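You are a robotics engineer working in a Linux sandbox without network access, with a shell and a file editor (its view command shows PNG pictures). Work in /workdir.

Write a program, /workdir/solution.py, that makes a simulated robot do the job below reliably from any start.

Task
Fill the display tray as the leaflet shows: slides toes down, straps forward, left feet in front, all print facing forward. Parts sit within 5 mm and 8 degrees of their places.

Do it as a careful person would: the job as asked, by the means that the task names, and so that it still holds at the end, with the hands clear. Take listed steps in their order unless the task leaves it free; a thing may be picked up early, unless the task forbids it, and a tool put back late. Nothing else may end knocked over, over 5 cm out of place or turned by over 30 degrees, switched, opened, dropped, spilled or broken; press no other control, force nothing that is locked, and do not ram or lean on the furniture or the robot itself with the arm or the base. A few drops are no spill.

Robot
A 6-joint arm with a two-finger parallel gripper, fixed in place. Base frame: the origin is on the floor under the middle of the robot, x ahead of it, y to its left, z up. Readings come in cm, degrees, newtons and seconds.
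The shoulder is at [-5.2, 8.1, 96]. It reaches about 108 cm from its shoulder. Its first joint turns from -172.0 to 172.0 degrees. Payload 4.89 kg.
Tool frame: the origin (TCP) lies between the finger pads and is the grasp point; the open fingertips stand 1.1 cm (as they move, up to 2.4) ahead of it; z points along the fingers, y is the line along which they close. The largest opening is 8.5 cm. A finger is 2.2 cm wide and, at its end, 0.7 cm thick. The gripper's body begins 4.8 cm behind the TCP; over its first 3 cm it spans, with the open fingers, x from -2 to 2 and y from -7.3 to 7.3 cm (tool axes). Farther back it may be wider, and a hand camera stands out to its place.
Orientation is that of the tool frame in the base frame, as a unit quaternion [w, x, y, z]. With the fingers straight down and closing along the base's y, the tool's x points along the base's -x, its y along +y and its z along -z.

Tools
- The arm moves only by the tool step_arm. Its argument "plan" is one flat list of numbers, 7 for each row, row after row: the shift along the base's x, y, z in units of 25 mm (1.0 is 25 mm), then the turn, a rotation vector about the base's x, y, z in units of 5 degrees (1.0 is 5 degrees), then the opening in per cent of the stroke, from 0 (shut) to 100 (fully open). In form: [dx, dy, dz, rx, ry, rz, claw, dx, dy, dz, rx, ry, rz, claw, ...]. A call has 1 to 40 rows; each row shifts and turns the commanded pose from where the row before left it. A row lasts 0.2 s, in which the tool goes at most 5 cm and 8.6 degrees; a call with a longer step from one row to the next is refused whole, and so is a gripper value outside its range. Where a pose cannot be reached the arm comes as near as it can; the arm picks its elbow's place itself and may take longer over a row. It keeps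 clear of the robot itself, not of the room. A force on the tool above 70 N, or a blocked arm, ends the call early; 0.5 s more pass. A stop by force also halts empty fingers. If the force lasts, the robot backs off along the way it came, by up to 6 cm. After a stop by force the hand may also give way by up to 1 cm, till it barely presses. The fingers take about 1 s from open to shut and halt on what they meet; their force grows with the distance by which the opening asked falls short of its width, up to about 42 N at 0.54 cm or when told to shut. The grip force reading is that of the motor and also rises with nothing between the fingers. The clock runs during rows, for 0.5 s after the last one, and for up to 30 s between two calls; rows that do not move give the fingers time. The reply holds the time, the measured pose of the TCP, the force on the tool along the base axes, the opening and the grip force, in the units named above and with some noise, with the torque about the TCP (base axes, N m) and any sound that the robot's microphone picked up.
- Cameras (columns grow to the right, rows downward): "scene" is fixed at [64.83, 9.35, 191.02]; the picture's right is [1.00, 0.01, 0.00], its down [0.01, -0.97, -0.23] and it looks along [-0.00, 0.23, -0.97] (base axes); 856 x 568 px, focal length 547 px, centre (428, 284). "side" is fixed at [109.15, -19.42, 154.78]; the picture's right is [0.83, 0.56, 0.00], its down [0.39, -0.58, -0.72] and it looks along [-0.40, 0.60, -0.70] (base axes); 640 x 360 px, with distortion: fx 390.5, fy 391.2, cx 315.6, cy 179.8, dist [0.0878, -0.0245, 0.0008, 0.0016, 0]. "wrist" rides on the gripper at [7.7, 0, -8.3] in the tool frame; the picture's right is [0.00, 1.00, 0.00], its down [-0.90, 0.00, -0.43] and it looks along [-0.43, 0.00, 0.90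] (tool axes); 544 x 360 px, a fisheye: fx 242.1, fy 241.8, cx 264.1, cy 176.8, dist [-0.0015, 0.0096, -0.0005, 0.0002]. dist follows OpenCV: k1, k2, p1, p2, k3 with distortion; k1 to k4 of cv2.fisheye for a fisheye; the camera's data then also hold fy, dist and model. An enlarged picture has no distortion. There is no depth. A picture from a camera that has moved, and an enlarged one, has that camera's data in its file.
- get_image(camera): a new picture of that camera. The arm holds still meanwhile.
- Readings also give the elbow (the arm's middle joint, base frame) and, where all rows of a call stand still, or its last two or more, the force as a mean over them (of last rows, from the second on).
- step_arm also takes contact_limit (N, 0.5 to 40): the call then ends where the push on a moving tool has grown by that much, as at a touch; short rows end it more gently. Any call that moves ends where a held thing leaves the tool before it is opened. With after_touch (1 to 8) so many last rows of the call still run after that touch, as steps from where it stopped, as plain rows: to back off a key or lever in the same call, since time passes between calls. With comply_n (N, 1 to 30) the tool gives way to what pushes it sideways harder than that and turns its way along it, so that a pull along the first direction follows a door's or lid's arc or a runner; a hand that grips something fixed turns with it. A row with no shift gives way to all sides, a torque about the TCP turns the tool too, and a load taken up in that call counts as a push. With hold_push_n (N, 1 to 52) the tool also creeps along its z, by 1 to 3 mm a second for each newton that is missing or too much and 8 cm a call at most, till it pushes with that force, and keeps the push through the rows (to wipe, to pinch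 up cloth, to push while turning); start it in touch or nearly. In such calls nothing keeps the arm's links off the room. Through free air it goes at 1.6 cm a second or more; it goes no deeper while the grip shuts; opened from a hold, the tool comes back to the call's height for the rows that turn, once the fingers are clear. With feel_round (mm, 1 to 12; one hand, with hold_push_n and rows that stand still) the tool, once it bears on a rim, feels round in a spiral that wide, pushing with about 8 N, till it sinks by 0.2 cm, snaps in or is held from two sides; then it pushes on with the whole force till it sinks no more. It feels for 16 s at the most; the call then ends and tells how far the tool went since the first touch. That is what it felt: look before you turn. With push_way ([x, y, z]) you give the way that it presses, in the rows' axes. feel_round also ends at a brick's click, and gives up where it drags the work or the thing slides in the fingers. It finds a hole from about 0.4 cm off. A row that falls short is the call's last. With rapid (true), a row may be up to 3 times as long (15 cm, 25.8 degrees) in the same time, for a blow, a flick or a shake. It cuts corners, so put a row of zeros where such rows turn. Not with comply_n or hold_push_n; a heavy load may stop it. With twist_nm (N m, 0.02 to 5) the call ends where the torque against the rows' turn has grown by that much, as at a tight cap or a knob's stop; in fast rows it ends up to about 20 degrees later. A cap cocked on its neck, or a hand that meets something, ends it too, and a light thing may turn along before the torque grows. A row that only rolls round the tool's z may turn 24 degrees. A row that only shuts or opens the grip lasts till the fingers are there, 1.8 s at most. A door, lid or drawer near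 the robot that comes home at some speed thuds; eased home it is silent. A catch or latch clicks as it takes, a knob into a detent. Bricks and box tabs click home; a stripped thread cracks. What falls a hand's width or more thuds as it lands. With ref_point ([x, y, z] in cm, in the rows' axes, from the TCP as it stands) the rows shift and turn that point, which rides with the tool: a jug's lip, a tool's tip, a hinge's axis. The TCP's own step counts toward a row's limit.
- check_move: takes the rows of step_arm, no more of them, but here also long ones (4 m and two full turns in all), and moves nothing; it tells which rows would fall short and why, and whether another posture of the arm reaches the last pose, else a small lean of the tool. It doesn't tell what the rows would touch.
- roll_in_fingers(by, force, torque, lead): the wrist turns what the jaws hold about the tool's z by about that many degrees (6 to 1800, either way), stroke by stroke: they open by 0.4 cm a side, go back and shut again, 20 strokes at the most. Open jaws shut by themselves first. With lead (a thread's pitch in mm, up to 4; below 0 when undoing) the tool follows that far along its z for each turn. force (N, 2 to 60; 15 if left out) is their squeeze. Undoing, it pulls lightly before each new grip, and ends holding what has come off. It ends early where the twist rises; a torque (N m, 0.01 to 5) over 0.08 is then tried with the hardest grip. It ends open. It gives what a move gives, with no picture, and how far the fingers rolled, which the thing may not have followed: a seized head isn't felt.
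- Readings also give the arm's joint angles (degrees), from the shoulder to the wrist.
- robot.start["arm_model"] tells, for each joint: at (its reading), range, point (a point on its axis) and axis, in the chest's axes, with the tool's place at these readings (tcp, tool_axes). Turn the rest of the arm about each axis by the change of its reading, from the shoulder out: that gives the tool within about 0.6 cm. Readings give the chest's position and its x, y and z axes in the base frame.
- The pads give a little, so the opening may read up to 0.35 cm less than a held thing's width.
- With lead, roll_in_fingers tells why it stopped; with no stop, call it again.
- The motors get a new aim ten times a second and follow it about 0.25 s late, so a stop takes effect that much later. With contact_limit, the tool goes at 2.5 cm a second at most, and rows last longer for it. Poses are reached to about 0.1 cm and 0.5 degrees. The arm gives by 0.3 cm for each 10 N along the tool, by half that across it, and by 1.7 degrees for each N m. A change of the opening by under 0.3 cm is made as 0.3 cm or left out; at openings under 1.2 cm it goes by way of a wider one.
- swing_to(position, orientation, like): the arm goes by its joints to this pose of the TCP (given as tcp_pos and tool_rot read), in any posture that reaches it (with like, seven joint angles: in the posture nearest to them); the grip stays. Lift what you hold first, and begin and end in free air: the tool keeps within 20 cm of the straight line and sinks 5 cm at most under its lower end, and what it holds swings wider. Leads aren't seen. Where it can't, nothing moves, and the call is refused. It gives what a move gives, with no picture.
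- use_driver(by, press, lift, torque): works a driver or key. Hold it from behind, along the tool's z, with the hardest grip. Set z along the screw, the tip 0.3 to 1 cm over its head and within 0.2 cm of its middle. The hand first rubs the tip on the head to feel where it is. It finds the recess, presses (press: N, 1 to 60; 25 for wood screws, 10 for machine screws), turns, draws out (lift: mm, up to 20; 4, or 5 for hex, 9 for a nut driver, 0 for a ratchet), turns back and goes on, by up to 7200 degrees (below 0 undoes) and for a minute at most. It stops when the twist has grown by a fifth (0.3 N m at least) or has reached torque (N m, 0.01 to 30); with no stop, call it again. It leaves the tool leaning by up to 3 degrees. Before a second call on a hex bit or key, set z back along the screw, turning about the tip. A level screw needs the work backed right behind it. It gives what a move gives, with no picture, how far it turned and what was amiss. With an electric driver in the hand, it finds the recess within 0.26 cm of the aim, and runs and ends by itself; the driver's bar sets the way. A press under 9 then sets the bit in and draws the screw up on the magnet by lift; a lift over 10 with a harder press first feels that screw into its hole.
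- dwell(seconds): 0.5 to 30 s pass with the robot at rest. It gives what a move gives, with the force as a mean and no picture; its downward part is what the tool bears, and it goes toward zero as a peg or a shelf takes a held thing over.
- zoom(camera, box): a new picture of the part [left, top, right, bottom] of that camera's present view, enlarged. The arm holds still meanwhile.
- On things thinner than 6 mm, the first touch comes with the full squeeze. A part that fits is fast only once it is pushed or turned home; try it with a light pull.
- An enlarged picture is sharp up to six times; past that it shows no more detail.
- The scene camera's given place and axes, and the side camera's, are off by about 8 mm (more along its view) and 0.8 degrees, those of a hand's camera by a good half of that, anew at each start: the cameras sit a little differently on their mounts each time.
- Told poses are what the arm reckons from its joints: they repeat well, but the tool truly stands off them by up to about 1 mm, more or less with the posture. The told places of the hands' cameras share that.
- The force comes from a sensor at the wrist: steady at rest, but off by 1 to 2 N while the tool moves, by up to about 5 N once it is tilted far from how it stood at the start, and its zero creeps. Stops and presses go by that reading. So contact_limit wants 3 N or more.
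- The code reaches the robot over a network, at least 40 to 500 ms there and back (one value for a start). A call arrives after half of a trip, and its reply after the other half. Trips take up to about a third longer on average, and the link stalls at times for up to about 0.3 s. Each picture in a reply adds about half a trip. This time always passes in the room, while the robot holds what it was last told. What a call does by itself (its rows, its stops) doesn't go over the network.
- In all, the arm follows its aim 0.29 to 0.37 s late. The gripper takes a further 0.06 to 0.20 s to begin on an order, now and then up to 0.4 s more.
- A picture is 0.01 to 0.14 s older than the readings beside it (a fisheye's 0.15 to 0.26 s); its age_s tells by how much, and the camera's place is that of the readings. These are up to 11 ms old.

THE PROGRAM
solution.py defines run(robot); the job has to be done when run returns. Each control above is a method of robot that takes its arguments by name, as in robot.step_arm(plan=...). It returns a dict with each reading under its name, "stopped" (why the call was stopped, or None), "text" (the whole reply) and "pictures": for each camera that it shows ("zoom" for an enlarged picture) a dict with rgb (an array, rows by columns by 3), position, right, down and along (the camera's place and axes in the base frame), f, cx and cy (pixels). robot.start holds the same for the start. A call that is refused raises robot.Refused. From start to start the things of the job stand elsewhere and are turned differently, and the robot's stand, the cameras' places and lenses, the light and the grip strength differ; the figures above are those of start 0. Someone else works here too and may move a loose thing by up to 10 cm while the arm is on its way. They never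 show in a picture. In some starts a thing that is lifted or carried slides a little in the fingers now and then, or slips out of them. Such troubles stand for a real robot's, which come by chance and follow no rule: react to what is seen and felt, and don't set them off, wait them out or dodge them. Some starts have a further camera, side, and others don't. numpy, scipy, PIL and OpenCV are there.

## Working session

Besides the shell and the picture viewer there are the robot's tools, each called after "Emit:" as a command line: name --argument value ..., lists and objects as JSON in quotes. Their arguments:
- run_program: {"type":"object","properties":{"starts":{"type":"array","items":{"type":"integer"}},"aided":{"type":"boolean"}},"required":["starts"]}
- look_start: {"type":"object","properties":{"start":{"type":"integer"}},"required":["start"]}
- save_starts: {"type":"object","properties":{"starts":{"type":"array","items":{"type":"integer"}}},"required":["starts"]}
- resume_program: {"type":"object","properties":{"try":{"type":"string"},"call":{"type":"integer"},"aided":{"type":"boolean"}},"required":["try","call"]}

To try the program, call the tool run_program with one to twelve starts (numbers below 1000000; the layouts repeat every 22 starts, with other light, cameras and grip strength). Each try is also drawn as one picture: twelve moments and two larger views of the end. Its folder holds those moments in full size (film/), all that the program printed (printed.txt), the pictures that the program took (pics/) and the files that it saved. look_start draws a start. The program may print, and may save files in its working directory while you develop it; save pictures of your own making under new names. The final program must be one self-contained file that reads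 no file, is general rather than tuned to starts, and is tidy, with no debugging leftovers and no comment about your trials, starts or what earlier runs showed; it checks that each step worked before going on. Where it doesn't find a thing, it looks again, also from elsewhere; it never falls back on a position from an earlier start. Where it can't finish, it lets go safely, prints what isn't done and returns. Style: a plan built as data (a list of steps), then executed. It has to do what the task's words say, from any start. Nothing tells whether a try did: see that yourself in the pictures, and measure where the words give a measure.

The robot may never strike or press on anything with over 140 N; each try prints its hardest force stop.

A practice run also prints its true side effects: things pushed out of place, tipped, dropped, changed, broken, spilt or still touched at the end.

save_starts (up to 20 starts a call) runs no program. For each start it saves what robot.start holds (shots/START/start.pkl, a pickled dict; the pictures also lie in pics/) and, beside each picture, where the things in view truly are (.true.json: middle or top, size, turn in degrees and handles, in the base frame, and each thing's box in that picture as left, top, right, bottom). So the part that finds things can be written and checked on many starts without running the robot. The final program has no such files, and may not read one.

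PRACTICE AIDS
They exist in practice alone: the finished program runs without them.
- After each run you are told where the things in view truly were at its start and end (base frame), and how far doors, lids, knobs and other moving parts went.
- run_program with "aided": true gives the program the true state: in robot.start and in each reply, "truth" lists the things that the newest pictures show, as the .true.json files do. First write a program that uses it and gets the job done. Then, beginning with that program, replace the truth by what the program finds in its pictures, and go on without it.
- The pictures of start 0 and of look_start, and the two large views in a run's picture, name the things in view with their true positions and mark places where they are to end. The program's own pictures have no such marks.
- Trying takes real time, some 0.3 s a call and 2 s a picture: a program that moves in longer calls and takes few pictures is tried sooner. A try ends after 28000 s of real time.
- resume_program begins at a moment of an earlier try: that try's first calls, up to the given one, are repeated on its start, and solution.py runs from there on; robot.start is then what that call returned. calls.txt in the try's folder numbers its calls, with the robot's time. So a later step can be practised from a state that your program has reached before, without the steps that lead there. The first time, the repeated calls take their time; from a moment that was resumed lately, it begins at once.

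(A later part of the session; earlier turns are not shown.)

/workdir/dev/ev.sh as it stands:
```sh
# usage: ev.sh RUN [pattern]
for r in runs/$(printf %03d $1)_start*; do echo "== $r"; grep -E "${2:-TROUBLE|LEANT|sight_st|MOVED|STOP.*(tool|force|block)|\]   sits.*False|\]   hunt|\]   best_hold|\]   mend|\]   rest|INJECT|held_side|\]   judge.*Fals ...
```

Emit:
run_program --starts '[7,15,102,106,101,107,111,112,113,114]' --aided true

```text
start 7: the program ran to its end; ended at 1261 s after 559 calls; force stops 0; side effects: none; picture: runs/025_start7/film.png
truly, at the start (base frame, cm): display tray middle [64.5, 63.9, 79.6], turned -48.0 degrees; long divider middle [55.8, 55.0, 79.2], turned -56.0 degrees; short divider middle [83.1, 27.5, 79.2], turned 44.0 degrees; short divider middle [85.5, 25.0, 79.2], turned 44.0 degrees; short divider middle [88.0, 22.5, 79.2], turned 44.0 degrees; pink left-foot toddler slide middle [38.2, 65.7, 76.4], turned -44.0 degrees; pink right-foot toddler slide middle [90.7, 41.9, 76.4], turned 116.0 degrees; pink size clip middle [48.9, 50.0, 77.1], turned -48.0 degrees; green left-foot toddler slide middle [67.7, 40.0, 76.4], turned -47.0 degrees; green right-foot toddler slide middle [54.1, 90.6, 76.4], turned -22.0 degrees; green size clip middle [41.6, 58.2, 77.1], turned -48.0 degrees; orange left-foot toddler slide middle [37.9, 93.0, 76.4], turned 159.0 degrees; orange right-foot toddler slide middle [81.4, 50.9, 76.4], turned -47.0 degrees; orange size clip middle [52.6, 45.9, 77.1], turned -48.0 degrees; purple left-foot toddler slide middle [74.6, 30.2, 76.4], turned 144.0 degrees; purple right-foot toddler slide middle [35.7, 75.8, 76.4], turned -44.0 degrees
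truly, at the end (base frame, cm): display tray middle [59.5, 60.2, 79.6], turned -47.0 degrees; long divider middle [59.3, 60.0, 79.1], turned -47.0 degrees; short divider middle [54.6, 65.0, 79.1], turned 43.0 degrees; short divider middle [59.3, 60.0, 79.1], turned 43.0 degrees; short divider middle [63.9, 55.0, 79.1], turned 43.0 degrees; pink left-foot toddler slide middle [50.4, 65.6, 81.9], turned 136.0 degrees; pink right-foot toddler slide middle [54.5, 69.4, 81.9], turned 133.0 degrees; pink size clip middle [48.2, 63.7, 83.0], turned -47.0 degrees; green left-foot toddler slide middle [54.8, 60.6, 81.9], turned 132.0 degrees; green right-foot toddler slide middle [59.1, 64.3, 81.9], turned 133.0 degrees; green size clip middle [52.8, 58.7, 83.0], turned -47.0 degrees; orange left-foot toddler slide middle [59.5, 55.9, 81.9], turned 133.0 degrees; orange right-foot toddler slide middle [63.7, 59.4, 81.9], turned 133.0 degrees; orange size clip middle [57.4, 53.7, 83.0], turned -47.0 degrees; purple left-foot toddler slide middle [64.3, 50.8, 81.9], turned 133.0 degrees; purple right-foot toddler slide middle [68.3, 54.2, 81.9], turned 133.0 degrees
The tray is filled.

start 15: the program ran to its end; ended at 1246 s after 579 calls; force stops 0; side effects: none; picture: runs/025_start15/film.png
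truly, at the start (base frame, cm): display tray middle [65.1, 62.0, 79.6], turned -44.0 degrees; long divider middle [55.0, 56.2, 79.2], turned -39.0 degrees; short divider middle [84.1, 30.5, 79.2], turned 33.0 degrees; short divider middle [86.0, 27.6, 79.2], turned 33.0 degrees; short divider middle [87.9, 24.7, 79.2], turned 33.0 degrees; pink left-foot toddler slide middle [40.0, 67.5, 76.4], turned -42.0 degrees; pink right-foot toddler slide middle [89.9, 47.6, 76.4], turned 125.0 degrees; pink size clip middle [48.3, 47.9, 77.1], turned -45.0 degrees; green left-foot toddler slide middle [69.2, 39.8, 76.4], turned -48.0 degrees; green right-foot toddler slide middle [45.7, 85.9, 76.4], turned -36.0 degrees; green size clip middle [40.5, 55.6, 77.1], turned -45.0 degrees; orange left-foot toddler slide middle [28.5, 83.4, 76.4], turned 149.0 degrees; orange right-foot toddler slide middle [81.3, 51.6, 76.4], turned -43.0 degrees; orange size clip middle [52.3, 44.1, 77.1], turned -45.0 degrees; purple left-foot toddler slide middle [73.4, 31.9, 76.4], turned 134.0 degrees; purple right-foot toddler slide middle [33.0, 71.9, 76.4], turned -45.0 degrees
truly, at the end (base frame, cm): display tray middle [60.3, 58.8, 79.6], turned -44.0 degrees; long divider middle [60.1, 58.5, 79.1], turned -45.0 degrees; short divider middle [55.3, 63.2, 79.1], turned 46.0 degrees; short divider middle [60.1, 58.5, 79.1], turned 46.0 degrees; short divider middle [65.0, 53.7, 79.1], turned 46.0 degrees; pink left-foot toddler slide middle [51.0, 63.8, 81.9], turned 136.0 degrees; pink right-foot toddler slide middle [55.0, 67.6, 81.9], turned 136.0 degrees; pink size clip middle [48.9, 61.7, 83.0], turned -44.0 degrees; green left-foot toddler slide middle [55.8, 59.1, 81.9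], turned 135.0 degrees; green right-foot toddler slide middle [59.8, 62.9, 81.9], turned 136.0 degrees; green size clip middle [53.7, 56.9, 83.0], turned -44.0 degrees; orange left-foot toddler slide middle [60.5, 54.4, 81.9], turned 135.0 degrees; orange right-foot toddler slide middle [64.5, 58.1, 81.9], turned 136.0 degrees; orange size clip middle [58.4, 52.3, 83.0], turned -45.0 degrees; purple left-foot toddler slide middle [65.5, 49.4, 81.9], turned 136.0 degrees; purple right-foot toddler slide middle [69.3, 53.1, 81.9], turned 135.0 degrees
The tray is filled.

start 102: the program ran to its end; ended at 1093 s after 502 calls; force stops 0; side effects: none; picture: runs/025_start102/film.png
truly, at the start (base frame, cm): display tray middle [58.2, 64.6, 79.6], turned -45.0 degrees; long divider middle [49.6, 55.3, 79.2], turned -36.0 degrees; short divider middle [85.2, 34.4, 79.2], turned 18.0 degrees; short divider middle [86.3, 31.1, 79.2], turned 18.0 degrees; short divider middle [87.4, 27.8, 79.2], turned 18.0 degrees; pink left-foot toddler slide middle [33.0, 69.3, 76.4], turned -43.0 degrees; pink right-foot toddler slide middle [81.3, 47.2, 76.4], turned 135.0 degrees; pink size clip middle [42.0, 49.7, 77.1], turned -46.0 degrees; green left-foot toddler slide middle [60.9, 38.5, 76.4], turned -54.0 degrees; green right-foot toddler slide middle [44.5, 91.7, 76.4], turned -55.0 degrees; green size clip middle [34.5, 57.7, 77.1], turned -46.0 degrees; orange left-foot toddler slide middle [31.2, 93.1, 76.4], turned 143.0 degrees; orange right-foot toddler slide middle [75.9, 52.6, 76.4], turned -44.0 degrees; orange size clip middle [45.8, 45.7, 77.1], turned -46.0 degrees; purple left-foot toddler slide middle [66.8, 31.4, 76.4], turned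 139.0 degrees; purple right-foot toddler slide middle [25.3, 73.6, 76.4], turned -49.0 degrees
truly, at the end (base frame, cm): display tray middle [57.0, 62.9, 79.6], turned -45.0 degrees; long divider middle [56.8, 62.6, 79.1], turned -45.0 degrees; short divider middle [52.0, 67.4, 79.1], turned 44.0 degrees; short divider middle [56.8, 62.6, 79.1], turned 45.0 degrees; short divider middle [61.6, 57.8, 79.1], turned 44.0 degrees; pink left-foot toddler slide middle [47.6, 68.1, 81.9], turned 135.0 degrees; pink right-foot toddler slide middle [51.6, 71.9, 81.9], turned 133.0 degrees; pink size clip middle [45.6, 65.8, 83.0], turned -45.0 degrees; green left-foot toddler slide middle [52.4, 63.4, 81.9], turned 134.0 degrees; green right-foot toddler slide middle [56.6, 67.1, 81.9], turned 135.0 degrees; green size clip middle [50.4, 61.1, 83.0], turned -45.0 degrees; orange left-foot toddler slide middle [57.1, 58.4, 81.9], turned 135.0 degrees; orange right-foot toddler slide middle [61.1, 62.2, 81.9], turned 135.0 degrees; orange size clip middle [55.2, 56.3, 83.0], turned -45.0 degrees; purple left-foot toddler slide middle [61.8, 53.6, 81.9], turned 134.0 degrees; purple right-foot toddler slide middle [65.9, 57.4, 81.9], turned 133.0 degrees
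The tray is filled.

start 106: the program ran to its end; ended at 1142 s after 504 calls; force stops 0; side effects: none; picture: runs/025_start106/film.png
truly, at the start (base frame, cm): display tray middle [50.8, 57.2, 79.6], turned -44.0 degrees; long divider middle [39.6, 46.7, 79.2], turned -51.0 degrees; short divider middle [71.2, 22.0, 79.2], turned 69.0 degrees; short divider middle [74.4, 20.8, 79.2], turned 69.0 degrees; short divider middle [77.7, 19.6, 79.2], turned 69.0 degrees; pink left-foot toddler slide middle [27.2, 62.4, 76.4], turned -43.0 degrees; pink right-foot toddler slide middle [75.8, 41.6, 76.4], turned 136.0 degrees; pink size clip middle [34.0, 41.8, 77.1], turned -48.0 degrees; green left-foot toddler slide middle [54.3, 32.7, 76.4], turned -35.0 degrees; green right-foot toddler slide middle [37.3, 81.2, 76.4], turned -49.0 degrees; green size clip middle [26.6, 50.0, 77.1], turned -48.0 degrees; orange left-foot toddler slide middle [24.9, 88.0, 76.4], turned 133.0 degrees; orange right-foot toddler slide middle [69.4, 48.1, 76.4], turned -44.0 degrees; orange size clip middle [37.7, 37.7, 77.1], turned -48.0 degrees; purple left-foot toddler slide middle [62.6, 27.9, 76.4], turned 137.0 degrees; purple right-foot toddler slide middle [21.1, 68.6, 76.4], turned -47.0 degrees
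truly, at the end (base frame, cm): display tray middle [51.3, 57.6, 79.6], turned -43.0 degrees; long divider middle [51.1, 57.4, 79.1], turned -43.0 degrees; short divider middle [46.1, 62.1, 79.1], turned 46.0 degrees; short divider middle [51.1, 57.3, 79.1], turned 46.0 degrees; short divider middle [56.0, 52.7, 79.1], turned 46.0 degrees; pink left-foot toddler slide middle [41.9, 62.6, 81.9], turned 137.0 degrees; pink right-foot toddler slide middle [45.8, 66.3, 81.9], turned 136.0 degrees; pink size clip middle [39.8, 60.3, 83.0], turned -44.0 degrees; green left-foot toddler slide middle [46.7, 57.9, 81.9], turned 136.0 degrees; green right-foot toddler slide middle [50.8, 61.7, 81.9], turned 137.0 degrees; green size clip middle [44.7, 55.7, 83.0], turned -43.0 degrees; orange left-foot toddler slide middle [51.8, 53.1, 81.9], turned 137.0 degrees; orange right-foot toddler slide middle [55.4, 57.0, 81.9], turned 136.0 degrees; orange size clip middle [49.6, 51.0, 83.0], turned -43.0 degrees; purple left-foot toddler slide middle [56.5, 48.3, 81.9], turned 136.0 degrees; purple right-foot toddler slide middle [60.4, 52.1, 81.9], turned 136.0 degrees
The tray is filled.

start 101: the program ran to its end; ended at 1084 s after 490 calls; force stops 0; side effects: none; picture: runs/025_start101/film.png
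truly, at the start (base frame, cm): display tray middle [56.4, 57.1, 79.6], turned -48.0 degrees; long divider middle [47.3, 48.5, 79.2], turned -32.0 degrees; short divider middle [74.7, 21.8, 79.2], turned 40.0 degrees; short divider middle [77.0, 19.2, 79.2], turned 40.0 degrees; short divider middle [79.3, 16.5, 79.2], turned 40.0 degrees; pink left-foot toddler slide middle [32.5, 60.5, 76.4], turned -49.0 degrees; pink right-foot toddler slide middle [85.6, 38.8, 76.4], turned 124.0 degrees; pink size clip middle [41.4, 41.8, 77.1], turned -50.0 degrees; green left-foot toddler slide middle [61.6, 33.1, 76.4], turned -56.0 degrees; green right-foot toddler slide middle [40.1, 77.0, 76.4], turned -45.0 degrees; green size clip middle [34.4, 50.3, 77.1], turned -50.0 degrees; orange left-foot toddler slide middle [33.7, 85.8, 76.4], turned 144.0 degrees; orange right-foot toddler slide middle [73.4, 46.1, 76.4], turned -41.0 degrees; orange size clip middle [44.9, 37.6, 77.1], turned -50.0 degrees; purple left-foot toddler slide middle [66.5, 24.9, 76.4], turned 136.0 degrees; purple right-foot toddler slide middle [26.7, 66.4, 76.4], turned -47.0 degrees
truly, at the end (base frame, cm): display tray middle [56.6, 57.3, 79.6], turned -49.0 degrees; long divider middle [56.4, 57.1, 79.2], turned -49.0 degrees; short divider middle [51.8, 62.1, 79.1], turned 41.0 degrees; short divider middle [56.3, 57.0, 79.1], turned 41.0 degrees; short divider middle [60.9, 51.9, 79.1], turned 41.0 degrees; pink left-foot toddler slide middle [47.6, 63.0, 81.9], turned 132.0 degrees; pink right-foot toddler slide middle [51.9, 66.6, 81.9], turned 131.0 degrees; pink size clip middle [45.4, 61.0, 83.0], turned -49.0 degrees; green left-foot toddler slide middle [52.0, 57.8, 81.9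], turned 132.0 degrees; green right-foot toddler slide middle [56.3, 61.6, 81.9], turned 132.0 degrees; green size clip middle [49.8, 56.0, 83.0], turned -49.0 degrees; orange left-foot toddler slide middle [56.6, 52.8, 81.9], turned 131.0 degrees; orange right-foot toddler slide middle [60.6, 56.3, 81.9], turned 130.0 degrees; orange size clip middle [54.3, 50.9, 83.0], turned -49.0 degrees; purple left-foot toddler slide middle [60.9, 47.8, 82.0], turned 131.0 degrees; purple right-foot toddler slide middle [65.2, 51.2, 81.9], turned 130.0 degrees
The tray is filled.

start 107: the program ran to its end; ended at 1330 s after 565 calls; force stops 0; side effects: none; picture: runs/025_start107/film.png
truly, at the start (base frame, cm): display tray middle [52.0, 60.1, 79.6], turned -46.0 degrees; long divider middle [45.0, 49.6, 79.2], turned -36.0 degrees; short divider middle [75.0, 26.3, 79.2], turned 36.0 degrees; short divider middle [77.1, 23.5, 79.2], turned 36.0 degrees; short divider middle [79.2, 20.7, 79.2], turned 36.0 degrees; pink left-foot toddler slide middle [31.3, 68.1, 76.4], turned -43.0 degrees; pink right-foot toddler slide middle [77.1, 41.7, 76.4], turned 131.0 degrees; pink size clip middle [37.8, 44.2, 77.1], turned -42.0 degrees; green left-foot toddler slide middle [58.0, 35.3, 76.4], turned -49.0 degrees; green right-foot toddler slide middle [45.0, 86.3, 76.4], turned -55.0 degrees; green size clip middle [29.6, 51.6, 77.1], turned -42.0 degrees; orange left-foot toddler slide middle [16.4, 80.0, 76.4], turned 119.0 degrees; orange right-foot toddler slide middle [69.6, 48.0, 76.4], turned -56.0 degrees; orange size clip middle [41.9, 40.6, 77.1], turned -42.0 degrees; purple left-foot toddler slide middle [64.3, 29.0, 76.4], turned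 139.0 degrees; purple right-foot toddler slide middle [22.0, 70.5, 76.4], turned -47.0 degrees
truly, at the end (base frame, cm): display tray middle [52.3, 60.3, 79.6], turned -46.0 degrees; long divider middle [52.1, 60.1, 79.1], turned -46.0 degrees; short divider middle [47.4, 65.0, 79.1], turned 43.0 degrees; short divider middle [52.1, 60.1, 79.1], turned 43.0 degrees; short divider middle [56.8, 55.2, 79.1], turned 43.0 degrees; pink left-foot toddler slide middle [43.2, 65.8, 81.9], turned 134.0 degrees; pink right-foot toddler slide middle [47.2, 69.4, 81.9], turned 132.0 degrees; pink size clip middle [41.0, 63.6, 83.0], turned -46.0 degrees; green left-foot toddler slide middle [48.0, 60.7, 81.9], turned 134.0 degrees; green right-foot toddler slide middle [51.6, 64.4, 81.9], turned 132.0 degrees; green size clip middle [45.6, 58.8, 83.0], turned -46.0 degrees; orange left-foot toddler slide middle [52.5, 56.0, 81.9], turned 133.0 degrees; orange right-foot toddler slide middle [56.4, 59.3, 81.9], turned 134.0 degrees; orange size clip middle [50.3, 53.8, 83.0], turned -46.0 degrees; purple left-foot toddler slide middle [57.0, 50.9, 81.9], turned 133.0 degrees; purple right-foot toddler slide middle [61.2, 54.4, 81.9], turned 133.0 degrees
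The tray is filled.

start 111: the program ran to its end; ended at 1242 s after 509 calls; force stops 0; side effects: none; picture: runs/025_start111/film.png
truly, at the start (base frame, cm): display tray middle [55.4, 55.3, 79.6], turned -40.0 degrees; long divider middle [47.4, 47.1, 79.2], turned -42.0 degrees; short divider middle [80.2, 26.6, 79.2], turned 35.0 degrees; short divider middle [82.3, 23.7, 79.2], turned 35.0 degrees; short divider middle [84.3, 20.9, 79.2], turned 35.0 degrees; pink left-foot toddler slide middle [31.4, 58.6, 76.4], turned -42.0 degrees; pink right-foot toddler slide middle [80.7, 39.1, 76.4], turned 141.0 degrees; pink size clip middle [42.2, 41.7, 77.1], turned -49.0 degrees; green left-foot toddler slide middle [61.4, 31.1, 76.4], turned -44.0 degrees; green right-foot toddler slide middle [52.2, 84.3, 76.4], turned -37.0 degrees; green size clip middle [34.9, 49.9, 77.1], turned -49.0 degrees; orange left-foot toddler slide middle [32.6, 84.6, 76.4], turned 123.0 degrees; orange right-foot toddler slide middle [74.2, 44.6, 76.4], turned -43.0 degrees; orange size clip middle [45.8, 37.5, 77.1], turned -49.0 degrees; purple left-foot toddler slide middle [68.6, 26.3, 76.4], turned 136.0 degrees; purple right-foot toddler slide middle [24.9, 66.2, 76.4], turned -47.0 degrees
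truly, at the end (base frame, cm): display tray middle [55.8, 55.7, 79.6], turned -40.0 degrees; long divider middle [55.7, 55.4, 79.1], turned -40.0 degrees; short divider middle [50.5, 59.8, 79.1], turned 49.0 degrees; short divider middle [55.7, 55.4, 79.1], turned 49.0 degrees; short divider middle [60.9, 51.0, 79.1], turned 49.0 degrees; pink left-foot toddler slide middle [46.1, 60.1, 81.9], turned 140.0 degrees; pink right-foot toddler slide middle [49.9, 64.1, 81.9], turned 139.0 degrees; pink size clip middle [44.2, 57.7, 83.0], turned -40.0 degrees; green left-foot toddler slide middle [51.2, 55.8, 81.9], turned 139.0 degrees; green right-foot toddler slide middle [54.9, 59.8, 81.9], turned 138.0 degrees; green size clip middle [49.4, 53.4, 83.0], turned -40.0 degrees; orange left-foot toddler slide middle [56.6, 51.3, 81.9], turned 140.0 degrees; orange right-foot toddler slide middle [60.0, 55.4, 81.9], turned 137.0 degrees; orange size clip middle [54.6, 48.9, 83.0], turned -41.0 degrees; purple left-foot toddler slide middle [61.6, 46.6, 81.9], turned 139.0 degrees; purple right-foot toddler slide middle [65.3, 50.8, 81.9], turned 138.0 degrees
The tray is filled.

start 112: the program ran to its end; ended at 1627 s after 703 calls; force stops 0; side effects: none; picture: runs/025_start112/film.png
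truly, at the start (base frame, cm): display tray middle [46.4, 65.9, 79.6], turned -41.0 degrees; long divider middle [37.2, 57.6, 79.2], turned -46.0 degrees; short divider middle [76.1, 38.2, 79.2], turned 52.0 degrees; short divider middle [78.9, 36.0, 79.2], turned 52.0 degrees; short divider middle [81.7, 33.9, 79.2], turned 52.0 degrees; pink left-foot toddler slide middle [22.2, 71.9, 76.4], turned -50.0 degrees; pink right-foot toddler slide middle [74.3, 49.3, 76.4], turned 127.0 degrees; pink size clip middle [31.6, 53.2, 77.1], turned -50.0 degrees; green left-foot toddler slide middle [51.4, 44.0, 76.4], turned -45.0 degrees; green right-foot toddler slide middle [32.2, 88.7, 76.4], turned -68.0 degrees; green size clip middle [24.6, 61.6, 77.1], turned -50.0 degrees; orange left-foot toddler slide middle [19.0, 96.3, 76.4], turned 113.0 degrees; orange right-foot toddler slide middle [64.5, 56.7, 76.4], turned -42.0 degrees; orange size clip middle [35.2, 49.0, 77.1], turned -50.0 degrees; purple left-foot toddler slide middle [60.9, 36.8, 76.4], turned 128.0 degrees; purple right-foot toddler slide middle [16.3, 78.3, 76.4], turned -45.0 degrees
truly, at the end (base frame, cm): display tray middle [45.5, 69.8, 79.6], turned -38.0 degrees; long divider middle [45.2, 69.6, 79.1], turned -38.0 degrees; short divider middle [39.8, 73.8, 79.1], turned 52.0 degrees; short divider middle [45.3, 69.6, 79.1], turned 52.0 degrees; short divider middle [50.6, 65.4, 79.1], turned 52.0 degrees; pink left-foot toddler slide middle [35.6, 73.7, 81.9], turned 143.0 degrees; pink right-foot toddler slide middle [39.1, 78.1, 81.9], turned 141.0 degrees; pink size clip middle [34.0, 71.2, 83.0], turned -38.0 degrees; green left-foot toddler slide middle [40.9, 69.7, 81.9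], turned 142.0 degrees; green right-foot toddler slide middle [44.4, 74.0, 81.9], turned 142.0 degrees; green size clip middle [39.2, 67.2, 83.0], turned -38.0 degrees; orange left-foot toddler slide middle [46.2, 65.3, 81.9], turned 143.0 degrees; orange right-foot toddler slide middle [49.7, 69.5, 81.9], turned 140.0 degrees; orange size clip middle [44.6, 62.9, 83.0], turned -38.0 degrees; purple left-foot toddler slide middle [51.5, 61.0, 81.9], turned 142.0 degrees; purple right-foot toddler slide middle [55.0, 65.4, 81.9], turned 142.0 degrees
Stopped (purple clip: the fingers met something on their way to it). Not done: size clips, header, star, look over the tray, put right what has shifted.

start 113: the program ran to its end; ended at 1513 s after 644 calls; force stops 0; side effects: none; picture: runs/025_start113/film.png
truly, at the start (base frame, cm): display tray middle [54.1, 61.0, 79.6], turned -47.0 degrees; long divider middle [45.0, 48.5, 79.2], turned -49.0 degrees; short divider middle [74.8, 23.1, 79.2], turned 26.0 degrees; short divider middle [76.4, 19.9, 79.2], turned 26.0 degrees; short divider middle [77.9, 16.8, 79.2], turned 26.0 degrees; pink left-foot toddler slide middle [30.9, 66.0, 76.4], turned -46.0 degrees; pink right-foot toddler slide middle [81.0, 38.6, 76.4], turned 127.0 degrees; pink size clip middle [38.4, 45.3, 77.1], turned -48.0 degrees; green left-foot toddler slide middle [59.3, 36.4, 76.4], turned -49.0 degrees; green right-foot toddler slide middle [44.1, 89.2, 76.4], turned -42.0 degrees; green size clip middle [31.1, 53.5, 77.1], turned -48.0 degrees; orange left-foot toddler slide middle [23.6, 86.8, 76.4], turned 160.0 degrees; orange right-foot toddler slide middle [72.6, 48.6, 76.4], turned -54.0 degrees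; orange size clip middle [42.1, 41.1, 77.1], turned -48.0 degrees; purple left-foot toddler slide middle [65.1, 26.7, 76.4], turned 124.0 degrees; purple right-foot toddler slide middle [27.8, 75.3, 76.4], turned -39.0 degrees
truly, at the end (base frame, cm): display tray middle [54.6, 61.6, 79.6], turned -46.0 degrees; long divider middle [54.3, 61.3, 79.1], turned -46.0 degrees; short divider middle [49.6, 66.3, 79.1], turned 44.0 degrees; short divider middle [54.4, 61.3, 79.1], turned 43.0 degrees; short divider middle [59.1, 56.4, 79.1], turned 44.0 degrees; pink left-foot toddler slide middle [45.4, 67.0, 81.9], turned 134.0 degrees; pink right-foot toddler slide middle [49.4, 70.6, 81.9], turned 132.0 degrees; pink size clip middle [43.2, 64.9, 83.0], turned -46.0 degrees; green left-foot toddler slide middle [50.1, 61.9, 81.9], turned 134.0 degrees; green right-foot toddler slide middle [54.1, 65.7, 81.9], turned 133.0 degrees; green size clip middle [47.9, 60.0, 83.0], turned -46.0 degrees; orange left-foot toddler slide middle [54.6, 57.1, 81.9], turned 133.0 degrees; orange right-foot toddler slide middle [58.5, 60.8, 81.9], turned 132.0 degrees; orange size clip middle [52.6, 55.1, 83.0], turned -46.0 degrees; purple left-foot toddler slide middle [59.2, 52.0, 81.9], turned 134.0 degrees; purple right-foot toddler slide middle [63.5, 56.0, 81.9], turned 134.0 degrees
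The tray is filled.

start 114: the program ran to its end; ended at 1262 s after 514 calls; force stops 0; side effects: none; picture: runs/025_start114/film.png
truly, at the start (base frame, cm): display tray middle [46.2, 66.6, 79.6], turned -45.0 degrees; long divider middle [40.5, 58.8, 79.2], turned -45.0 degrees; short divider middle [73.5, 39.1, 79.2], turned 25.0 degrees; short divider middle [75.0, 35.9, 79.2], turned 25.0 degrees; short divider middle [76.4, 32.7, 79.2], turned 25.0 degrees; pink left-foot toddler slide middle [25.2, 72.9, 76.4], turned -39.0 degrees; pink right-foot toddler slide middle [69.6, 48.4, 76.4], turned 126.0 degrees; pink size clip middle [34.6, 54.2, 77.1], turned -43.0 degrees; green left-foot toddler slide middle [49.6, 41.3, 76.4], turned -46.0 degrees; green right-foot toddler slide middle [33.1, 93.3, 76.4], turned -49.0 degrees; green size clip middle [26.5, 61.7, 77.1], turned -43.0 degrees; orange left-foot toddler slide middle [17.4, 95.4, 76.4], turned 131.0 degrees; orange right-foot toddler slide middle [63.1, 55.9, 76.4], turned -48.0 degrees; orange size clip middle [38.6, 50.5, 77.1], turned -43.0 degrees; purple left-foot toddler slide middle [56.2, 35.7, 76.4], turned 142.0 degrees; purple right-foot toddler slide middle [18.1, 79.3, 76.4], turned -53.0 degrees
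truly, at the end (base frame, cm): display tray middle [46.5, 66.9, 79.6], turned -46.0 degrees; long divider middle [46.3, 66.6, 79.1], turned -46.0 degrees; short divider middle [41.6, 71.5, 79.1], turned 43.0 degrees; short divider middle [46.3, 66.6, 79.1], turned 44.0 degrees; short divider middle [51.0, 61.7, 79.1], turned 44.0 degrees; pink left-foot toddler slide middle [37.3, 72.1, 81.9], turned 134.0 degrees; pink right-foot toddler slide middle [41.3, 76.0, 81.9], turned 134.0 degrees; pink size clip middle [35.1, 70.0, 83.0], turned -46.0 degrees; green left-foot toddler slide middle [41.9, 67.4, 81.9], turned 134.0 degrees; green right-foot toddler slide middle [46.0, 71.1, 81.9], turned 134.0 degrees; green size clip middle [39.9, 65.1, 83.0], turned -46.0 degrees; orange left-foot toddler slide middle [46.4, 62.2, 81.9], turned 134.0 degrees; orange right-foot toddler slide middle [50.5, 66.3, 81.9], turned 132.0 degrees; orange size clip middle [44.9, 59.8, 83.0], turned -46.0 degrees; purple left-foot toddler slide middle [51.5, 57.5, 81.9], turned 134.0 degrees; purple right-foot toddler slide middle [55.3, 61.1, 81.9], turned 133.0 degrees
Stopped (orange clip: it is not in the fingers). Not done: size clips, header, star, look over the tray, put right what has shifted.
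```

```bash
cd /workdir; sh dev/ev.sh 25
```

```text
== runs/025_start101
[490 1084s] END cpu 50
== runs/025_start102
[75 146s]    MOVED display tray [ 56.6  62.5  79.6 -46.    0. ] from [ 58.2  64.6  79.6 -45.    0. ]
[75 146s]    MOVED long divider [ 56.4  62.3  79.1 -46.    0. ] from [ 58.   64.5  79.1 -45.    0. ]
[502 1093s] END cpu 52
== runs/025_start106
[392 912s] TROUBLE ('it has moved',) 
[504 1141s] END cpu 52
== runs/025_start107
[318 757s]    STOP row  9: the held thing left the tool; the commanded pose is now the me [2.9, -0.4, -1.6] w 0.0
[318 757s] TROUBLE ('it is not in the fingers',) follow<go
[319 758s] TROUBLE ('it is not in the fingers',) follow<grip
[341 822s]   hunt  at [ 24.5 -21.7   2.2] tilt 3 true 0 err [0.07 0.09 0.16]
[526 1241s]    STOP row  5: the held thing left the tool; the commanded pose is now the me [-0.1, -0.4, -1.2] w 0.0
[526 1241s] TROUBLE ('it is not in the fingers',) follow<go
[527 1242s] TROUBLE ('it is not in the fingers',) follow<grip
[565 1329s] END cpu 68
== runs/025_start111
[226 552s]    MOVED orange right-f [ 80.2  41.3  76.4 -49.    0. ] from [ 74.2  44.6  76.4 -43.    0. ]
[226 552s] TROUBLE ('it has moved',) 
[509 1241s] END cpu 54
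== runs/025_start112
[29 58s]    MOVED display tray [ 44.9  68.6  79.6 -40.    0. ] from [ 46.4  65.9  79.6 -41.    0. ]
[49 91s] TROUBLE ('the tray has moved',) align<feed
[329 708s]    STOP row  8: the held thing left the tool; the commanded pose is now the me [2.0, -1.0, 0.6] w 0.0
[329 708s] TROUBLE ('it is not in the fingers',) follow<go
[330 709s] TROUBLE ('it is not in the fingers',) follow<grip
[352 762s]   hunt  at [-47.8 -10.1   2.3] tilt 6 true 0 err [-0.11 -0.04  0.1 ]
[473 1004s]   sits  purple clip False err [ 0.01  0.    0.53  0.   -0.46  0.  ] true None []
[476 1016s] TROUBLE ('it is not in the fingers',) follow<grip
[477 1017s] TROUBLE ('it is not in the fingers',) follow<grip
[483 1031s]   sits  purple clip False err [-0.01  0.03  0.55 -0.   -0.46 -0.05] true None []
[501 1073s]   hunt  at [11.1 -5.9  9. ] tilt 2 true None err None
[501 1073s]   best_hold  cost 0.00 gap 5.0 tip [ 0.   0.2 -1.9] way [ 0.    0.26 -0.97] world [ 0.14  0.17 -0.98] room -0.5
[504 1086s] TROUBLE ('the fingers met something on their way to it',) approach<rescue
[510 1100s]   sits  purple clip False err [ 0.89  0.01 -0.01 -2.28  0.17 -0.03] true None []
[528 1142s]   hunt  at [11.1 -6.   9. ] tilt 1 true None err None
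[528 1142s]   best_hold  cost 0.00 gap 5.0 tip [ 0.   0.5 -1.7] way [ 0.    0.71 -0.71] world [ 0.44  0.54 -0.72] room -0.5
[531 1159s] TROUBLE ('the fingers met something on their way to it',) approach<rescue
[537 1174s]   sits  purple clip False err [ 0.93 -0.35 -0.03 -0.88  0.97  0.08] true None []
[555 1216s]   hunt  at [11.1 -5.9  9. ] tilt 1 true None err None
[555 1216s]   best_hold  cost 0.00 gap 5.0 tip [ 0.   0.2 -1.9] way [ 0.    0.26 -0.97] world [ 0.15  0.19 -0.97] room -0.5
[558 1232s] TROUBLE ('the fingers met something on their way to it',) approach<rescue
[564 1246s]   sits  purple clip False err [ 0.88 -0.1  -0.02 -0.87  0.33  0.22] true None []
[582 1289s]   hunt  at [11.1 -6.   9. ] tilt 1 true None err None
[582 1289s]   best_hold  cost 0.00 gap 5.0 tip [ 0.   0.5 -1.7] way [ 0.    0.71 -0.71] world [ 0.44  0.55 -0.72] room -0.5
[585 1306s] TROUBLE ('the fingers met something on their way to it',) approach<rescue
[591 1321s]   sits  purple clip False err [ 0.95 -0.22 -0.03 -0.78  0.67 -0.19] true None []
[609 1363s]   hunt  at [11.2 -6.   9. ] tilt 1 true None err None
[609 1363s]   best_hold  cost 0.00 gap 5.0 tip [ 0.   0.2 -1.9] way [ 0.    0.26 -0.97] world [ 0.15  0.19 -0.97] room -0.5
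[612 1379s] TROUBLE ('the fingers met something on their way to it',) approach<rescue
[618 1393s]   sits  purple clip False err [ 0.95  0.01 -0.01 -1.27  0.16 -0.14] true None []
[636 1435s]   hunt  at [11.2 -6.   9. ] tilt 1 true None err None
[636 1435s]   best_hold  cost 0.00 gap 5.0 tip [ 0.   0.5 -1.7] way [ 0.    0.71 -0.71] world [ 0.43  0.55 -0.72] room -0.5
[639 1451s] TROUBLE ('the fingers met something on their way to it',) approach<rescue
[645 1466s]   sits  purple clip False err [ 0.96 -0.23 -0.01 -0.65  0.29  0.16] true None []
[671 1535s]   hunt  at [11.2 -5.9  9. ] tilt 1 true None err None
[671 1535s]   best_hold  cost 0.00 gap 5.0 tip [ 0.   0.2 -1.9] way [ 0.    0.26 -0.97] world [ 0.14  0.19 -0.97] room -0.5
[674 1550s] TROUBLE ('the fingers met something on their way to it',) approach<rescue
[680 1564s]   sits  purple clip False err [ 0.97 -0.05 -0.05 -1.33  0.48 -0.08] true None []
[698 1607s]   hunt  at [11.1 -6.   9. ] tilt 1 true None err None
[698 1607s]   best_hold  cost 0.00 gap 5.0 tip [ 0.   0.5 -1.7] way [ 0.    0.71 -0.71] world [ 0.43  0.55 -0.72] room -0.5
[701 1624s] TROUBLE ('the fingers met something on their way to it',) approach<rescue
[703 1627s] END cpu 157
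== runs/025_start113
[281 646s]    MOVED pink left-foot [ 29.9  60.1  76.4 -50.    0. ] from [ 28.1  65.   76.4 -49.    0. ]
[281 646s] TROUBLE ('it has moved',) 
[445 1033s]   sits  orange clip False err [ 0.13  0.    0.57  0.    1.8  -0.  ] true [ 3.45 -5.88  9.5 ] (1, 3)
[448 1047s] TROUBLE ('it is not in the fingers',) follow<grip
[449 1048s] TROUBLE ('it is not in the fingers',) follow<grip
[455 1064s]   sits  orange clip False err [ 0.18  0.09  0.6   0.    1.8  -0.12] true [ 3.5 -5.8  9.5] (1, 2)
[473 1108s]   hunt  at [ 3.5 -5.9  9.5] tilt 3 true 2 err [-0.01  0.08  0.05]
[473 1108s]   best_hold  cost 0.00 gap 5.0 tip [ 0.   0.  -1.9] way [ 0.  0. -1.] world [-0.    0.04 -1.  ] room -0.5
[476 1125s] TROUBLE ('the fingers met something on their way to it',) approach<rescue
[482 1135s]   sits  orange clip False err [0.12 0.02 0.45 1.61 1.94 0.48] true [ 3.39 -5.89  9.5 ] (1, 2)
[500 1180s]   hunt  at [ 3.4 -5.9  9.4] tilt 2 true 2 err [-0.06 -0.02  0.11]
[500 1180s]   best_hold  cost 0.00 gap 5.0 tip [ 0.   0.3 -1.8] way [ 0.    0.5  -0.87] world [ 0.38  0.36 -0.85] room -0.4
[503 1196s] TROUBLE ('the fingers met something on their way to it',) approach<rescue
[509 1206s]   sits  orange clip False err [ 0.04 -0.26  0.38  1.77  0.81 -0.33] true [ 3.35 -5.91  9.5 ] (0, 2)
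[527 1250s]   hunt  at [ 3.4 -5.9  9.4] tilt 2 true 2 err [-0.08  0.    0.13]
[527 1250s]   best_hold  cost 0.00 gap 5.0 tip [ 0.   0.  -1.9] way [ 0.  0. -1.] world [ 0.02  0.03 -1.  ] room -0.5
[530 1266s] TROUBLE ('the fingers met something on their way to it',) approach<rescue
[536 1276s]   sits  orange clip False err [0.05 0.03 0.37 1.75 0.54 0.55] true [ 3.35 -5.88  9.5 ] (0, 2)
[554 1321s]   hunt  at [ 3.5 -5.9  9.4] tilt 2 true 2 err [-0.1   0.04  0.11]
[554 1321s]   best_hold  cost 0.00 gap 5.0 tip [ 0.   0.3 -1.8] way [ 0.    0.5  -0.87] world [ 0.38  0.37 -0.85] room -0.5
[557 1338s] TROUBLE ('the fingers met something on their way to it',) approach<rescue
[644 1512s] END cpu 98
== runs/025_start114
[132 282s]    MOVED green right-fo [ 30.5  98.   76.4 -44.    0. ] from [ 33.1  93.3  76.4 -49.    0. ]
[132 282s] TROUBLE ('it has moved',) 
[436 1048s]   sits  orange clip False err [-0.04  0.    0.69  0.   -0.03  0.  ] true [ 3.38 -5.9   9.5 ] (1, 2)
[439 1058s] TROUBLE ('the fingers met something on their way to it',) approach<mend
[445 1072s]   sits  orange clip False err [-0.02  0.    0.65  0.    0.55 -0.  ] true [ 3.38 -5.9   9.5 ] (1, 2)
[448 1082s] TROUBLE ('the fingers met something on their way to it',) approach<mend
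[454 1096s]   sits  orange clip False err [-0.05  0.    0.65  0.   -0.02 -0.  ] true [ 3.36 -5.89  9.5 ] (1, 2)
[457 1107s] TROUBLE ('the fingers met something on their way to it',) approach<mend
[463 1121s]   sits  orange clip False err [-0.03  0.    0.61 -0.    0.48 -0.  ] true [ 3.38 -5.9   9.5 ] (1, 2)
[466 1131s] TROUBLE ('the fingers met something on their way to it',) approach<mend
[472 1146s]   sits  orange clip False err [-0.05  0.    0.72  0.   -0.03 -0.  ] true [ 3.41 -5.91  9.5 ] (1, 2)
[475 1156s] TROUBLE ('the fingers met something on their way to it',) approach<mend
[481 1170s]   sits  orange clip False err [-0.03  0.    0.68  0.    0.29  0.  ] true [ 3.4  -5.89  9.5 ] (1, 2)
[484 1180s] TROUBLE ('the fingers met something on their way to it',) approach<mend
[490 1195s]   sits  orange clip False err [-0.05  0.    0.54  0.   -0.25 -0.  ] true [ 3.4  -6.07  9.5 ] (1, 2)
[493 1205s] TROUBLE ('the fingers met something on their way to it',) approach<mend
[499 1220s]   sits  orange clip False err [-0.04 -0.    0.68  0.    0.14  0.  ] true [ 3.4  -5.88  9.5 ] (1, 2)
[502 1230s] TROUBLE ('the fingers met something on their way to it',) approach<mend
[508 1244s]   sits  orange clip False err [-0.03  0.    0.68 -0.    0.37  0.  ] true [ 3.39 -5.88  9.5 ] (1, 2)
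[511 1256s] TROUBLE ('it is not in the fingers',) follow<grip
[512 1258s] TROUBLE ('it is not in the fingers',) follow<grip
[514 1262s] END cpu 56
== runs/025_start15
[74 138s]    MOVED display tray [ 60.   58.5  79.6 -44.    0. ] from [ 65.1  62.   79.6 -44.    0. ]
[74 138s]    MOVED long divider [ 59.7  58.3  79.1 -44.    0. ] from [ 64.8  61.8  79.1 -44.    0. ]
[234 491s]    MOVED green right-fo [ 59.5  62.7  81.8 135.   92. ] from [ 62.1  65.3  98.4 135.  135. ]
[244 513s]   rest set_down<advance [32.5  7.   0. ] z [0. 0. 1.]
[308 670s]    STOP row  23: the held thing left the tool; the commanded pose is now the m [-0.2, -0.5, 0.2] w 0.0
[308 670s] TROUBLE ('it is not in the fingers',) follow<go
[309 671s] TROUBLE ('it is not in the fingers',) follow<grip
[331 724s]   hunt  at [-37.5  -0.2   2.5] tilt 10 true 0 err [-0.21  0.14 -0.15]
[579 1246s] END cpu 84
== runs/025_start7
[75 144s]    MOVED display tray [ 59.2  60.   79.6 -47.    0. ] from [ 64.5  63.9  79.6 -48.    0. ]
[75 144s]    MOVED long divider [ 59.   59.8  79.1 -47.    0. ] from [ 64.5  63.7  79.1 -47.    0. ]
[218 471s] TROUBLE ('the hand has no room to take it',) choose_hold<take
[240 520s]   hunt  at [-26.   17.    2.4] tilt 9 true 0 err [0.18 0.04 0.02]
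[240 520s]   best_hold  cost 0.18 gap 6.0 tip [ 0.  -4.3 -0. ] way [ 0.    0.26 -0.97] world [ 0.25  0.22 -0.94] room 1.7
[244 539s]   rest set_down<advance [-27.4  14.6   0. ] z [0. 0. 1.]
[251 566s]    MOVED green right-fo [ 51.3  90.   76.4 -45.    0. ] from [ 54.1  90.6  76.4 -22.    0. ]
[257 582s]   rest set_down<advance [-27.3  11.7   0. ] z [0. 0. 1.]
[559 1261s] END cpu 78
```

```bash
cd /workdir && grep -E "sits.*left slide" runs/025_start11[234]/log.txt runs/025_start7/log.txt | cut -c10-200; sed -n '/STEP orange clip/,$p' runs/025_start114/log.txt | grep -v "fit track" | head -40 | cut -c1-200; echo; sed -n '/STEP orange clip/,$p' runs/025_start113/log.txt | grep -v "fit track" | head -30 | cut -c1-200; diff old/src_v5/f_slides.py old/src_v6/f_slides.py | head -20
```

```text
start112/log.txt:[266 553s]   sits advance<_ipart pink left slide True err [ 0.02 -0.03  0.13  3.01  2.01  2.18] true [-10.25  -2.93   7.9 ] (181, 90)
start112/log.txt:[287 606s]   sits advance<_ipart green left slide True err [ 0.19 -0.05  0.14  0.6   0.11  0.89] true [-3.55 -3.03  7.8 ] (181, 92)
start112/log.txt:[308 649s]   sits advance<_ipart purple left slide True err [-0.05 -0.22  0.18  0.37 -0.    0.32] true [10.16 -3.27  7.9 ] (180, 90)
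start112/log.txt:[385 844s]   sits advance<_ipart orange left slide True err [ 0.06 -0.01 -0.15 -0.21 -0.59  1.21] true [ 3.31 -3.04  7.9 ] (181, 90)
start113/log.txt:[265 602s]   sits advance<_ipart purple left slide True err [-0.09 -0.17  0.22  0.6  -0.02  0.86] true [10.12 -3.23  7.9 ] (180, 90)
start113/log.txt:[316 733s]   sits advance<_ipart pink left slide True err [0.13 0.04 0.08 2.75 2.34 0.64] true [-10.22  -2.89   7.8 ] (180, 91)
start113/log.txt:[349 820s]   sits advance<_ipart green left slide True err [0.02 0.   0.07 3.04 1.28 0.47] true [-3.34 -2.96  7.9 ] (181, 90)
start113/log.txt:[382 905s]   sits advance<_ipart orange left slide True err [ 0.12 -0.1   0.04  0.24 -0.95  0.37] true [ 3.3  -3.18  7.9 ] (180, 90)
start114/log.txt:[277 681s]   sits advance<_ipart green left slide True err [ 0.17 -0.06  0.12  2.22  0.98  0.72] true [-3.49 -2.94  7.8 ] (180, 91)
start114/log.txt:[298 728s]   sits advance<_ipart purple left slide True err [-0.15 -0.1  -0.02  2.92  0.65  0.77] true [10.33 -2.92  7.9 ] (180, 90)
start114/log.txt:[331 814s]   sits advance<_ipart pink left slide True err [-0.09 -0.    0.09  4.1   2.21  1.91] true [-10.12  -2.91   7.9 ] (180, 90)
start114/log.txt:[362 901s]   sits advance<_ipart orange left slide True err [ 0.06 -0.19  0.12  0.65  0.14  0.68] true [ 3.35 -3.26  7.9 ] (181, 90)
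start7/log.txt:[307 708s]   sits advance<_ipart green left slide True err [ 0.05 -0.03  0.25  2.86  2.18  1.6 ] true [-3.45 -3.17  7.9 ] (179, 90)
start7/log.txt:[350 807s]   sits advance<_ipart pink left slide True err [-0.08 -0.02  0.24  3.75  2.36  2.72] true [-10.05  -2.98   7.9 ] (183, 90)
start7/log.txt:[383 895s]   sits advance<_ipart orange left slide True err [ 0.17 -0.05 -0.14  1.49  1.82  0.25] true [ 3.21 -2.93  7.9 ] (180, 90)
start7/log.txt:[413 979s]   sits advance<_ipart purple left slide True err [-0.15 -0.13  0.06  1.87  1.06  1.26] true [10.32 -2.92  7.8 ] (180, 91)
[414 1005s] STEP orange clip
[416 1007s]   scan inspect<examine pink [(0.19, [30.6, 57.7], -44)]
[416 1007s]   scan inspect<examine green [(0.25, [44.9, 72.3], -68)]
[416 1007s]   scan inspect<examine orange [(0.96, [38.7, 50.5], -44)]
[416 1007s]   scan inspect<examine purple [(0.99, [30.9, 58.5], -50)]
[416 1007s]   scan inspect<examine red [(1.59, [42.8, 46.8], -44)]
[418 1012s]   scan examine<find orange [(0.91, [38.7, 50.8], -44)]
[418 1012s]   fit examine<find [126, 127] [ 0.13 -0.12  0.    0.    0.    0.2 ] 0.83
[420 1019s]   fit take<advance [128] [-0.01  0.1   0.    0.    0.    0.01] 0.93
[421 1022s]   lower take<advance left -0.01 off [0.01 0.03 0.01 0.   0.   0.39] F [ 0.25 -0.23  0.63] w 2.44
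[423 1026s]   grip seize<seize 0.0 -> 0.72
[426 1031s]    held orange size  centre err [ 0.01  0.02 -0.03] tilt err 0
[427 1031s]    held orange size  centre err [ 0.01  0.02 -0.03] tilt err 0
[427 1031s]   fit align<feed [129] [ 0.    0.03 -0.07  0.   -2.17 -0.37] 0.87
[432 1040s]   lower feed<put left 0.01 off [-0.06 -0.07 -0.02 -0.28  0.07  0.07] F [-0.65 -1.14  1.2 ] w 0.72
[433 1041s]   grip let_go<put 1.3 -> 1.32
[436 1048s]    truth orange right-f [ 50.5  66.3  81.9 132.   90. ] from [ 50.3  66.1  81.9 132.   90. ]
[436 1048s]   fit measure<judge [131] [-0.04  0.    0.69  0.   -0.03  0.  ] 1.0
[436 1048s]   sits advance<_ipart orange clip False err [-0.04  0.    0.69  0.   -0.03  0.  ] true [ 3.38 -5.9   9.5 ] (1, 2)
[438 1056s]    SHORT clock: 1056.3 tcp_pos: [44.33, 60.41, 92.07] tool_rot: [0.002, 0.932, 0.362, 0.002] wrist_force: [0.1, -0.5, 0.3] moment: [0.08, 0.03, 0.0] width: 5.04 gripper_force: 0.1 joint an
[439 1058s] TROUBLE ('the fingers met something on their way to it',) approach<mend
[440 1060s]   grip note_loss<recover 6.5 -> 6.52
[445 1072s]   fit measure<judge [133] [-0.02  0.    0.65  0.    0.55 -0.  ] 0.98
[445 1072s]   sits advance<_ipart orange clip False err [-0.02  0.    0.65  0.    0.55 -0.  ] true [ 3.38 -5.9   9.5 ] (1, 2)
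[447 1081s]    SHORT clock: 1080.8 tcp_pos: [44.33, 60.36, 91.95] tool_rot: [-0.004, 0.935, 0.356, 0.001] wrist_force: [0.1, -0.2, 0.9] moment: [0.07, 0.03, -0.02] width: 5.04 gripper_force: 0.0 joint
[448 1082s] TROUBLE ('the fingers met something on their way to it',) approach<mend
[449 1084s]   grip note_loss<recover 6.5 -> 6.52
[454 1096s]   fit measure<judge [135] [-0.05  0.    0.65  0.   -0.02 -0.  ] 1.0
[454 1096s]   sits advance<_ipart orange clip False err [-0.05  0.    0.65  0.   -0.02 -0.  ] true [ 3.36 -5.89  9.5 ] (1, 2)
[456 1105s]    SHORT clock: 1105.0 tcp_pos: [44.35, 60.44, 92.16] tool_rot: [0.004, 0.933, 0.361, 0.002] wrist_force: [0.3, -0.2, 0.8] moment: [0.03, 0.06, -0.02] width: 5.04 gripper_force: 0.0 joint 
[457 1107s] TROUBLE ('the fingers met something on their way to it',) approach<mend
[458 1108s]   grip note_loss<recover 6.5 -> 6.52
[463 1121s]   fit measure<judge [137] [-0.03  0.    0.61  0.    0.48 -0.  ] 0.97
[463 1121s]   sits advance<_ipart orange clip False err [-0.03  0.    0.61 -0.    0.48 -0.  ] true [ 3.38 -5.9   9.5 ] (1, 2)
[465 1130s]    SHORT clock: 1129.7 tcp_pos: [44.39, 60.34, 91.97] tool_rot: [-0.001, 0.934, 0.358, 0.0] wrist_force: [0.3, -0.5, 0.7] moment: [0.07, 0.04, -0.04] width: 5.04 gripper_force: 0.1 joint a
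[466 1131s] TROUBLE ('the fingers met something on their way to it',) approach<mend
[467 1133s]   grip note_loss<recover 6.5 -> 6.52
[472 1146s]   fit measure<judge [139] [-0.05  0.    0.72  0.   -0.03 -0.  ] 1.0
[472 1146s]   sits advance<_ipart orange clip False err [-0.05  0.    0.72  0.   -0.03 -0.  ] true [ 3.41 -5.91  9.5 ] (1, 2)
[474 1154s]    SHORT clock: 1154.2 tcp_pos: [44.32, 60.47, 92.16] tool_rot: [0.002, 0.932, 0.361, 0.002] wrist_force: [0.1, -0.3, 0.8] moment: [0.05, 0.04, -0.04] width: 5.04 gripper_force: 0.1 joint 

[423 989s] STEP orange clip
[425 992s]   scan inspect<examine pink [(0.18, [36.9, 52.2], -49)]
[425 992s]   scan inspect<examine green [(0.0, [18.7, 55.7], -73)]
[425 992s]   scan inspect<examine orange [(0.99, [41.8, 40.9], -43)]
[425 992s]   scan inspect<examine purple [(1.0, [34.9, 49.3], -55)]
[425 992s]   scan inspect<examine red [(1.59, [45.7, 36.8], -49)]
[427 997s]   scan examine<find orange [(0.94, [42.1, 41.1], -49)]
[427 997s]   fit examine<find [125, 126] [ 0.1  -0.08  0.    0.    0.   -0.1 ] 0.82
[429 1004s]   fit take<advance [127] [0.   0.   0.   0.   0.   0.37] 0.87
[430 1007s]   lower take<advance left -0.06 off [0.01 0.06 0.06 0.05 0.1  0.25] F [0.7  0.45 1.2 ] w 2.35
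[432 1010s]   grip seize<seize 0.0 -> 0.73
[435 1016s]    held orange size  centre err [-0.11  0.04 -0.02] tilt err 1
[436 1016s]    held orange size  centre err [-0.11  0.04 -0.02] tilt err 1
[436 1016s]   fit align<feed [128] [ 0.   -0.06 -0.16  0.   -0.21 -0.34] 0.64
[441 1025s]   lower feed<put left -0.03 off [-0.01 -0.01  0.03 -0.01 -0.06 -0.04] F [-0.78  0.33  0.72] w 0.73
[442 1026s]   grip let_go<put 1.3 -> 1.37
[445 1033s]    truth display tray [ 54.2  61.3  79.6 -47.    0. ] from [ 54.1  61.   79.6 -47.    0. ]
[445 1033s]    truth long divider [ 54.   61.   79.1 -47.    0. ] from [ 53.7  60.8  79.1 -47.    0. ]
[445 1033s]    truth pink size clip [ 42.9  64.7  83.  -47.    0. ] from [ 42.7  64.5  83.  -47.    0. ]
[445 1033s]    truth green left-foo [ 49.7  61.7  81.9 133.   90. ] from [ 49.5  61.4  81.9 134.   90. ]
[445 1033s]    truth green right-fo [ 53.8  65.4  81.9 132.   90. ] from [ 53.6  65.1  81.9 132.   90. ]
[445 1033s]    truth orange left-fo [ 54.1  56.6  81.9 133.   90. ] from [ 53.9  56.4  81.9 133.   90. ]
[445 1033s]    truth orange right-f [ 58.2  60.4  81.9 131.   90. ] from [ 57.9  60.2  81.9 132.   90. ]
[445 1033s]    truth purple left-fo [ 58.7  51.6  81.9 133.   90. ] from [ 58.5  51.4  81.9 133.   90. ]
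[445 1033s]    truth purple right-f [ 63.   55.5  81.9 133.   90. ] from [ 62.8  55.3  81.9 133.   90. ]
[445 1033s]   fit measure<judge [130] [ 0.13  0.    0.57  0.    1.8  -0.  ] 0.94
[445 1033s]   sits advance<_ipart orange clip False err [ 0.13  0.    0.57  0.    1.8  -0.  ] true [ 3.45 -5.88  9.5 ] (1, 3)
[448 1047s] TROUBLE ('it is not in the fingers',) follow<grip
[449 1048s] TROUBLE ('it is not in the fingers',) follow<grip
[450 1050s]   grip note_loss<recover 1.5 -> 1.48
8c8
<     tips = [corners((-1.1, -g / 2 - 0.7, fingertip(g)), (1.1, g / 2 + 0.7, fingertip(g))) for g in (gap, 0.6 * width)]
---
>     tips = np.vstack([fingertips(gap), fingertips(0.6 * width)])
10c10
<     return Hold(shift(0, y, 0.3 - apply(pose, np.vstack(tips))[:, 2].min()) @ pose, gap, width)
---
>     return Hold(shift(0, y, 0.3 - apply(pose, tips)[:, 2].min()) @ pose, gap, width)
22c22
<     ends, checks = (-1, 1.6), ((0, 5), (50, 40))
---
>     ends, checks, least_share = (-1, 1.6), ((0, 5), (50, 40)), 0.24
42c42
<         pose, _ = max((fit([view], self.cues, pose @ turn(Z, k), ON_TABLE) for k in (0, 180)), key=lambda item: item[1])
---
>         pose, _ = max((fit([view], self.cues, pose @ turn(Z, k), ON_TABLE) for k in (0, 180)), key=share_of)
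51c51,53
<         return min(self.cell.room(shift(z=z) @ pose @ hold.pose, hold.gap, self) for z in (0, 2.5, 5))
---
>         tool = pose @ hold.pose
```

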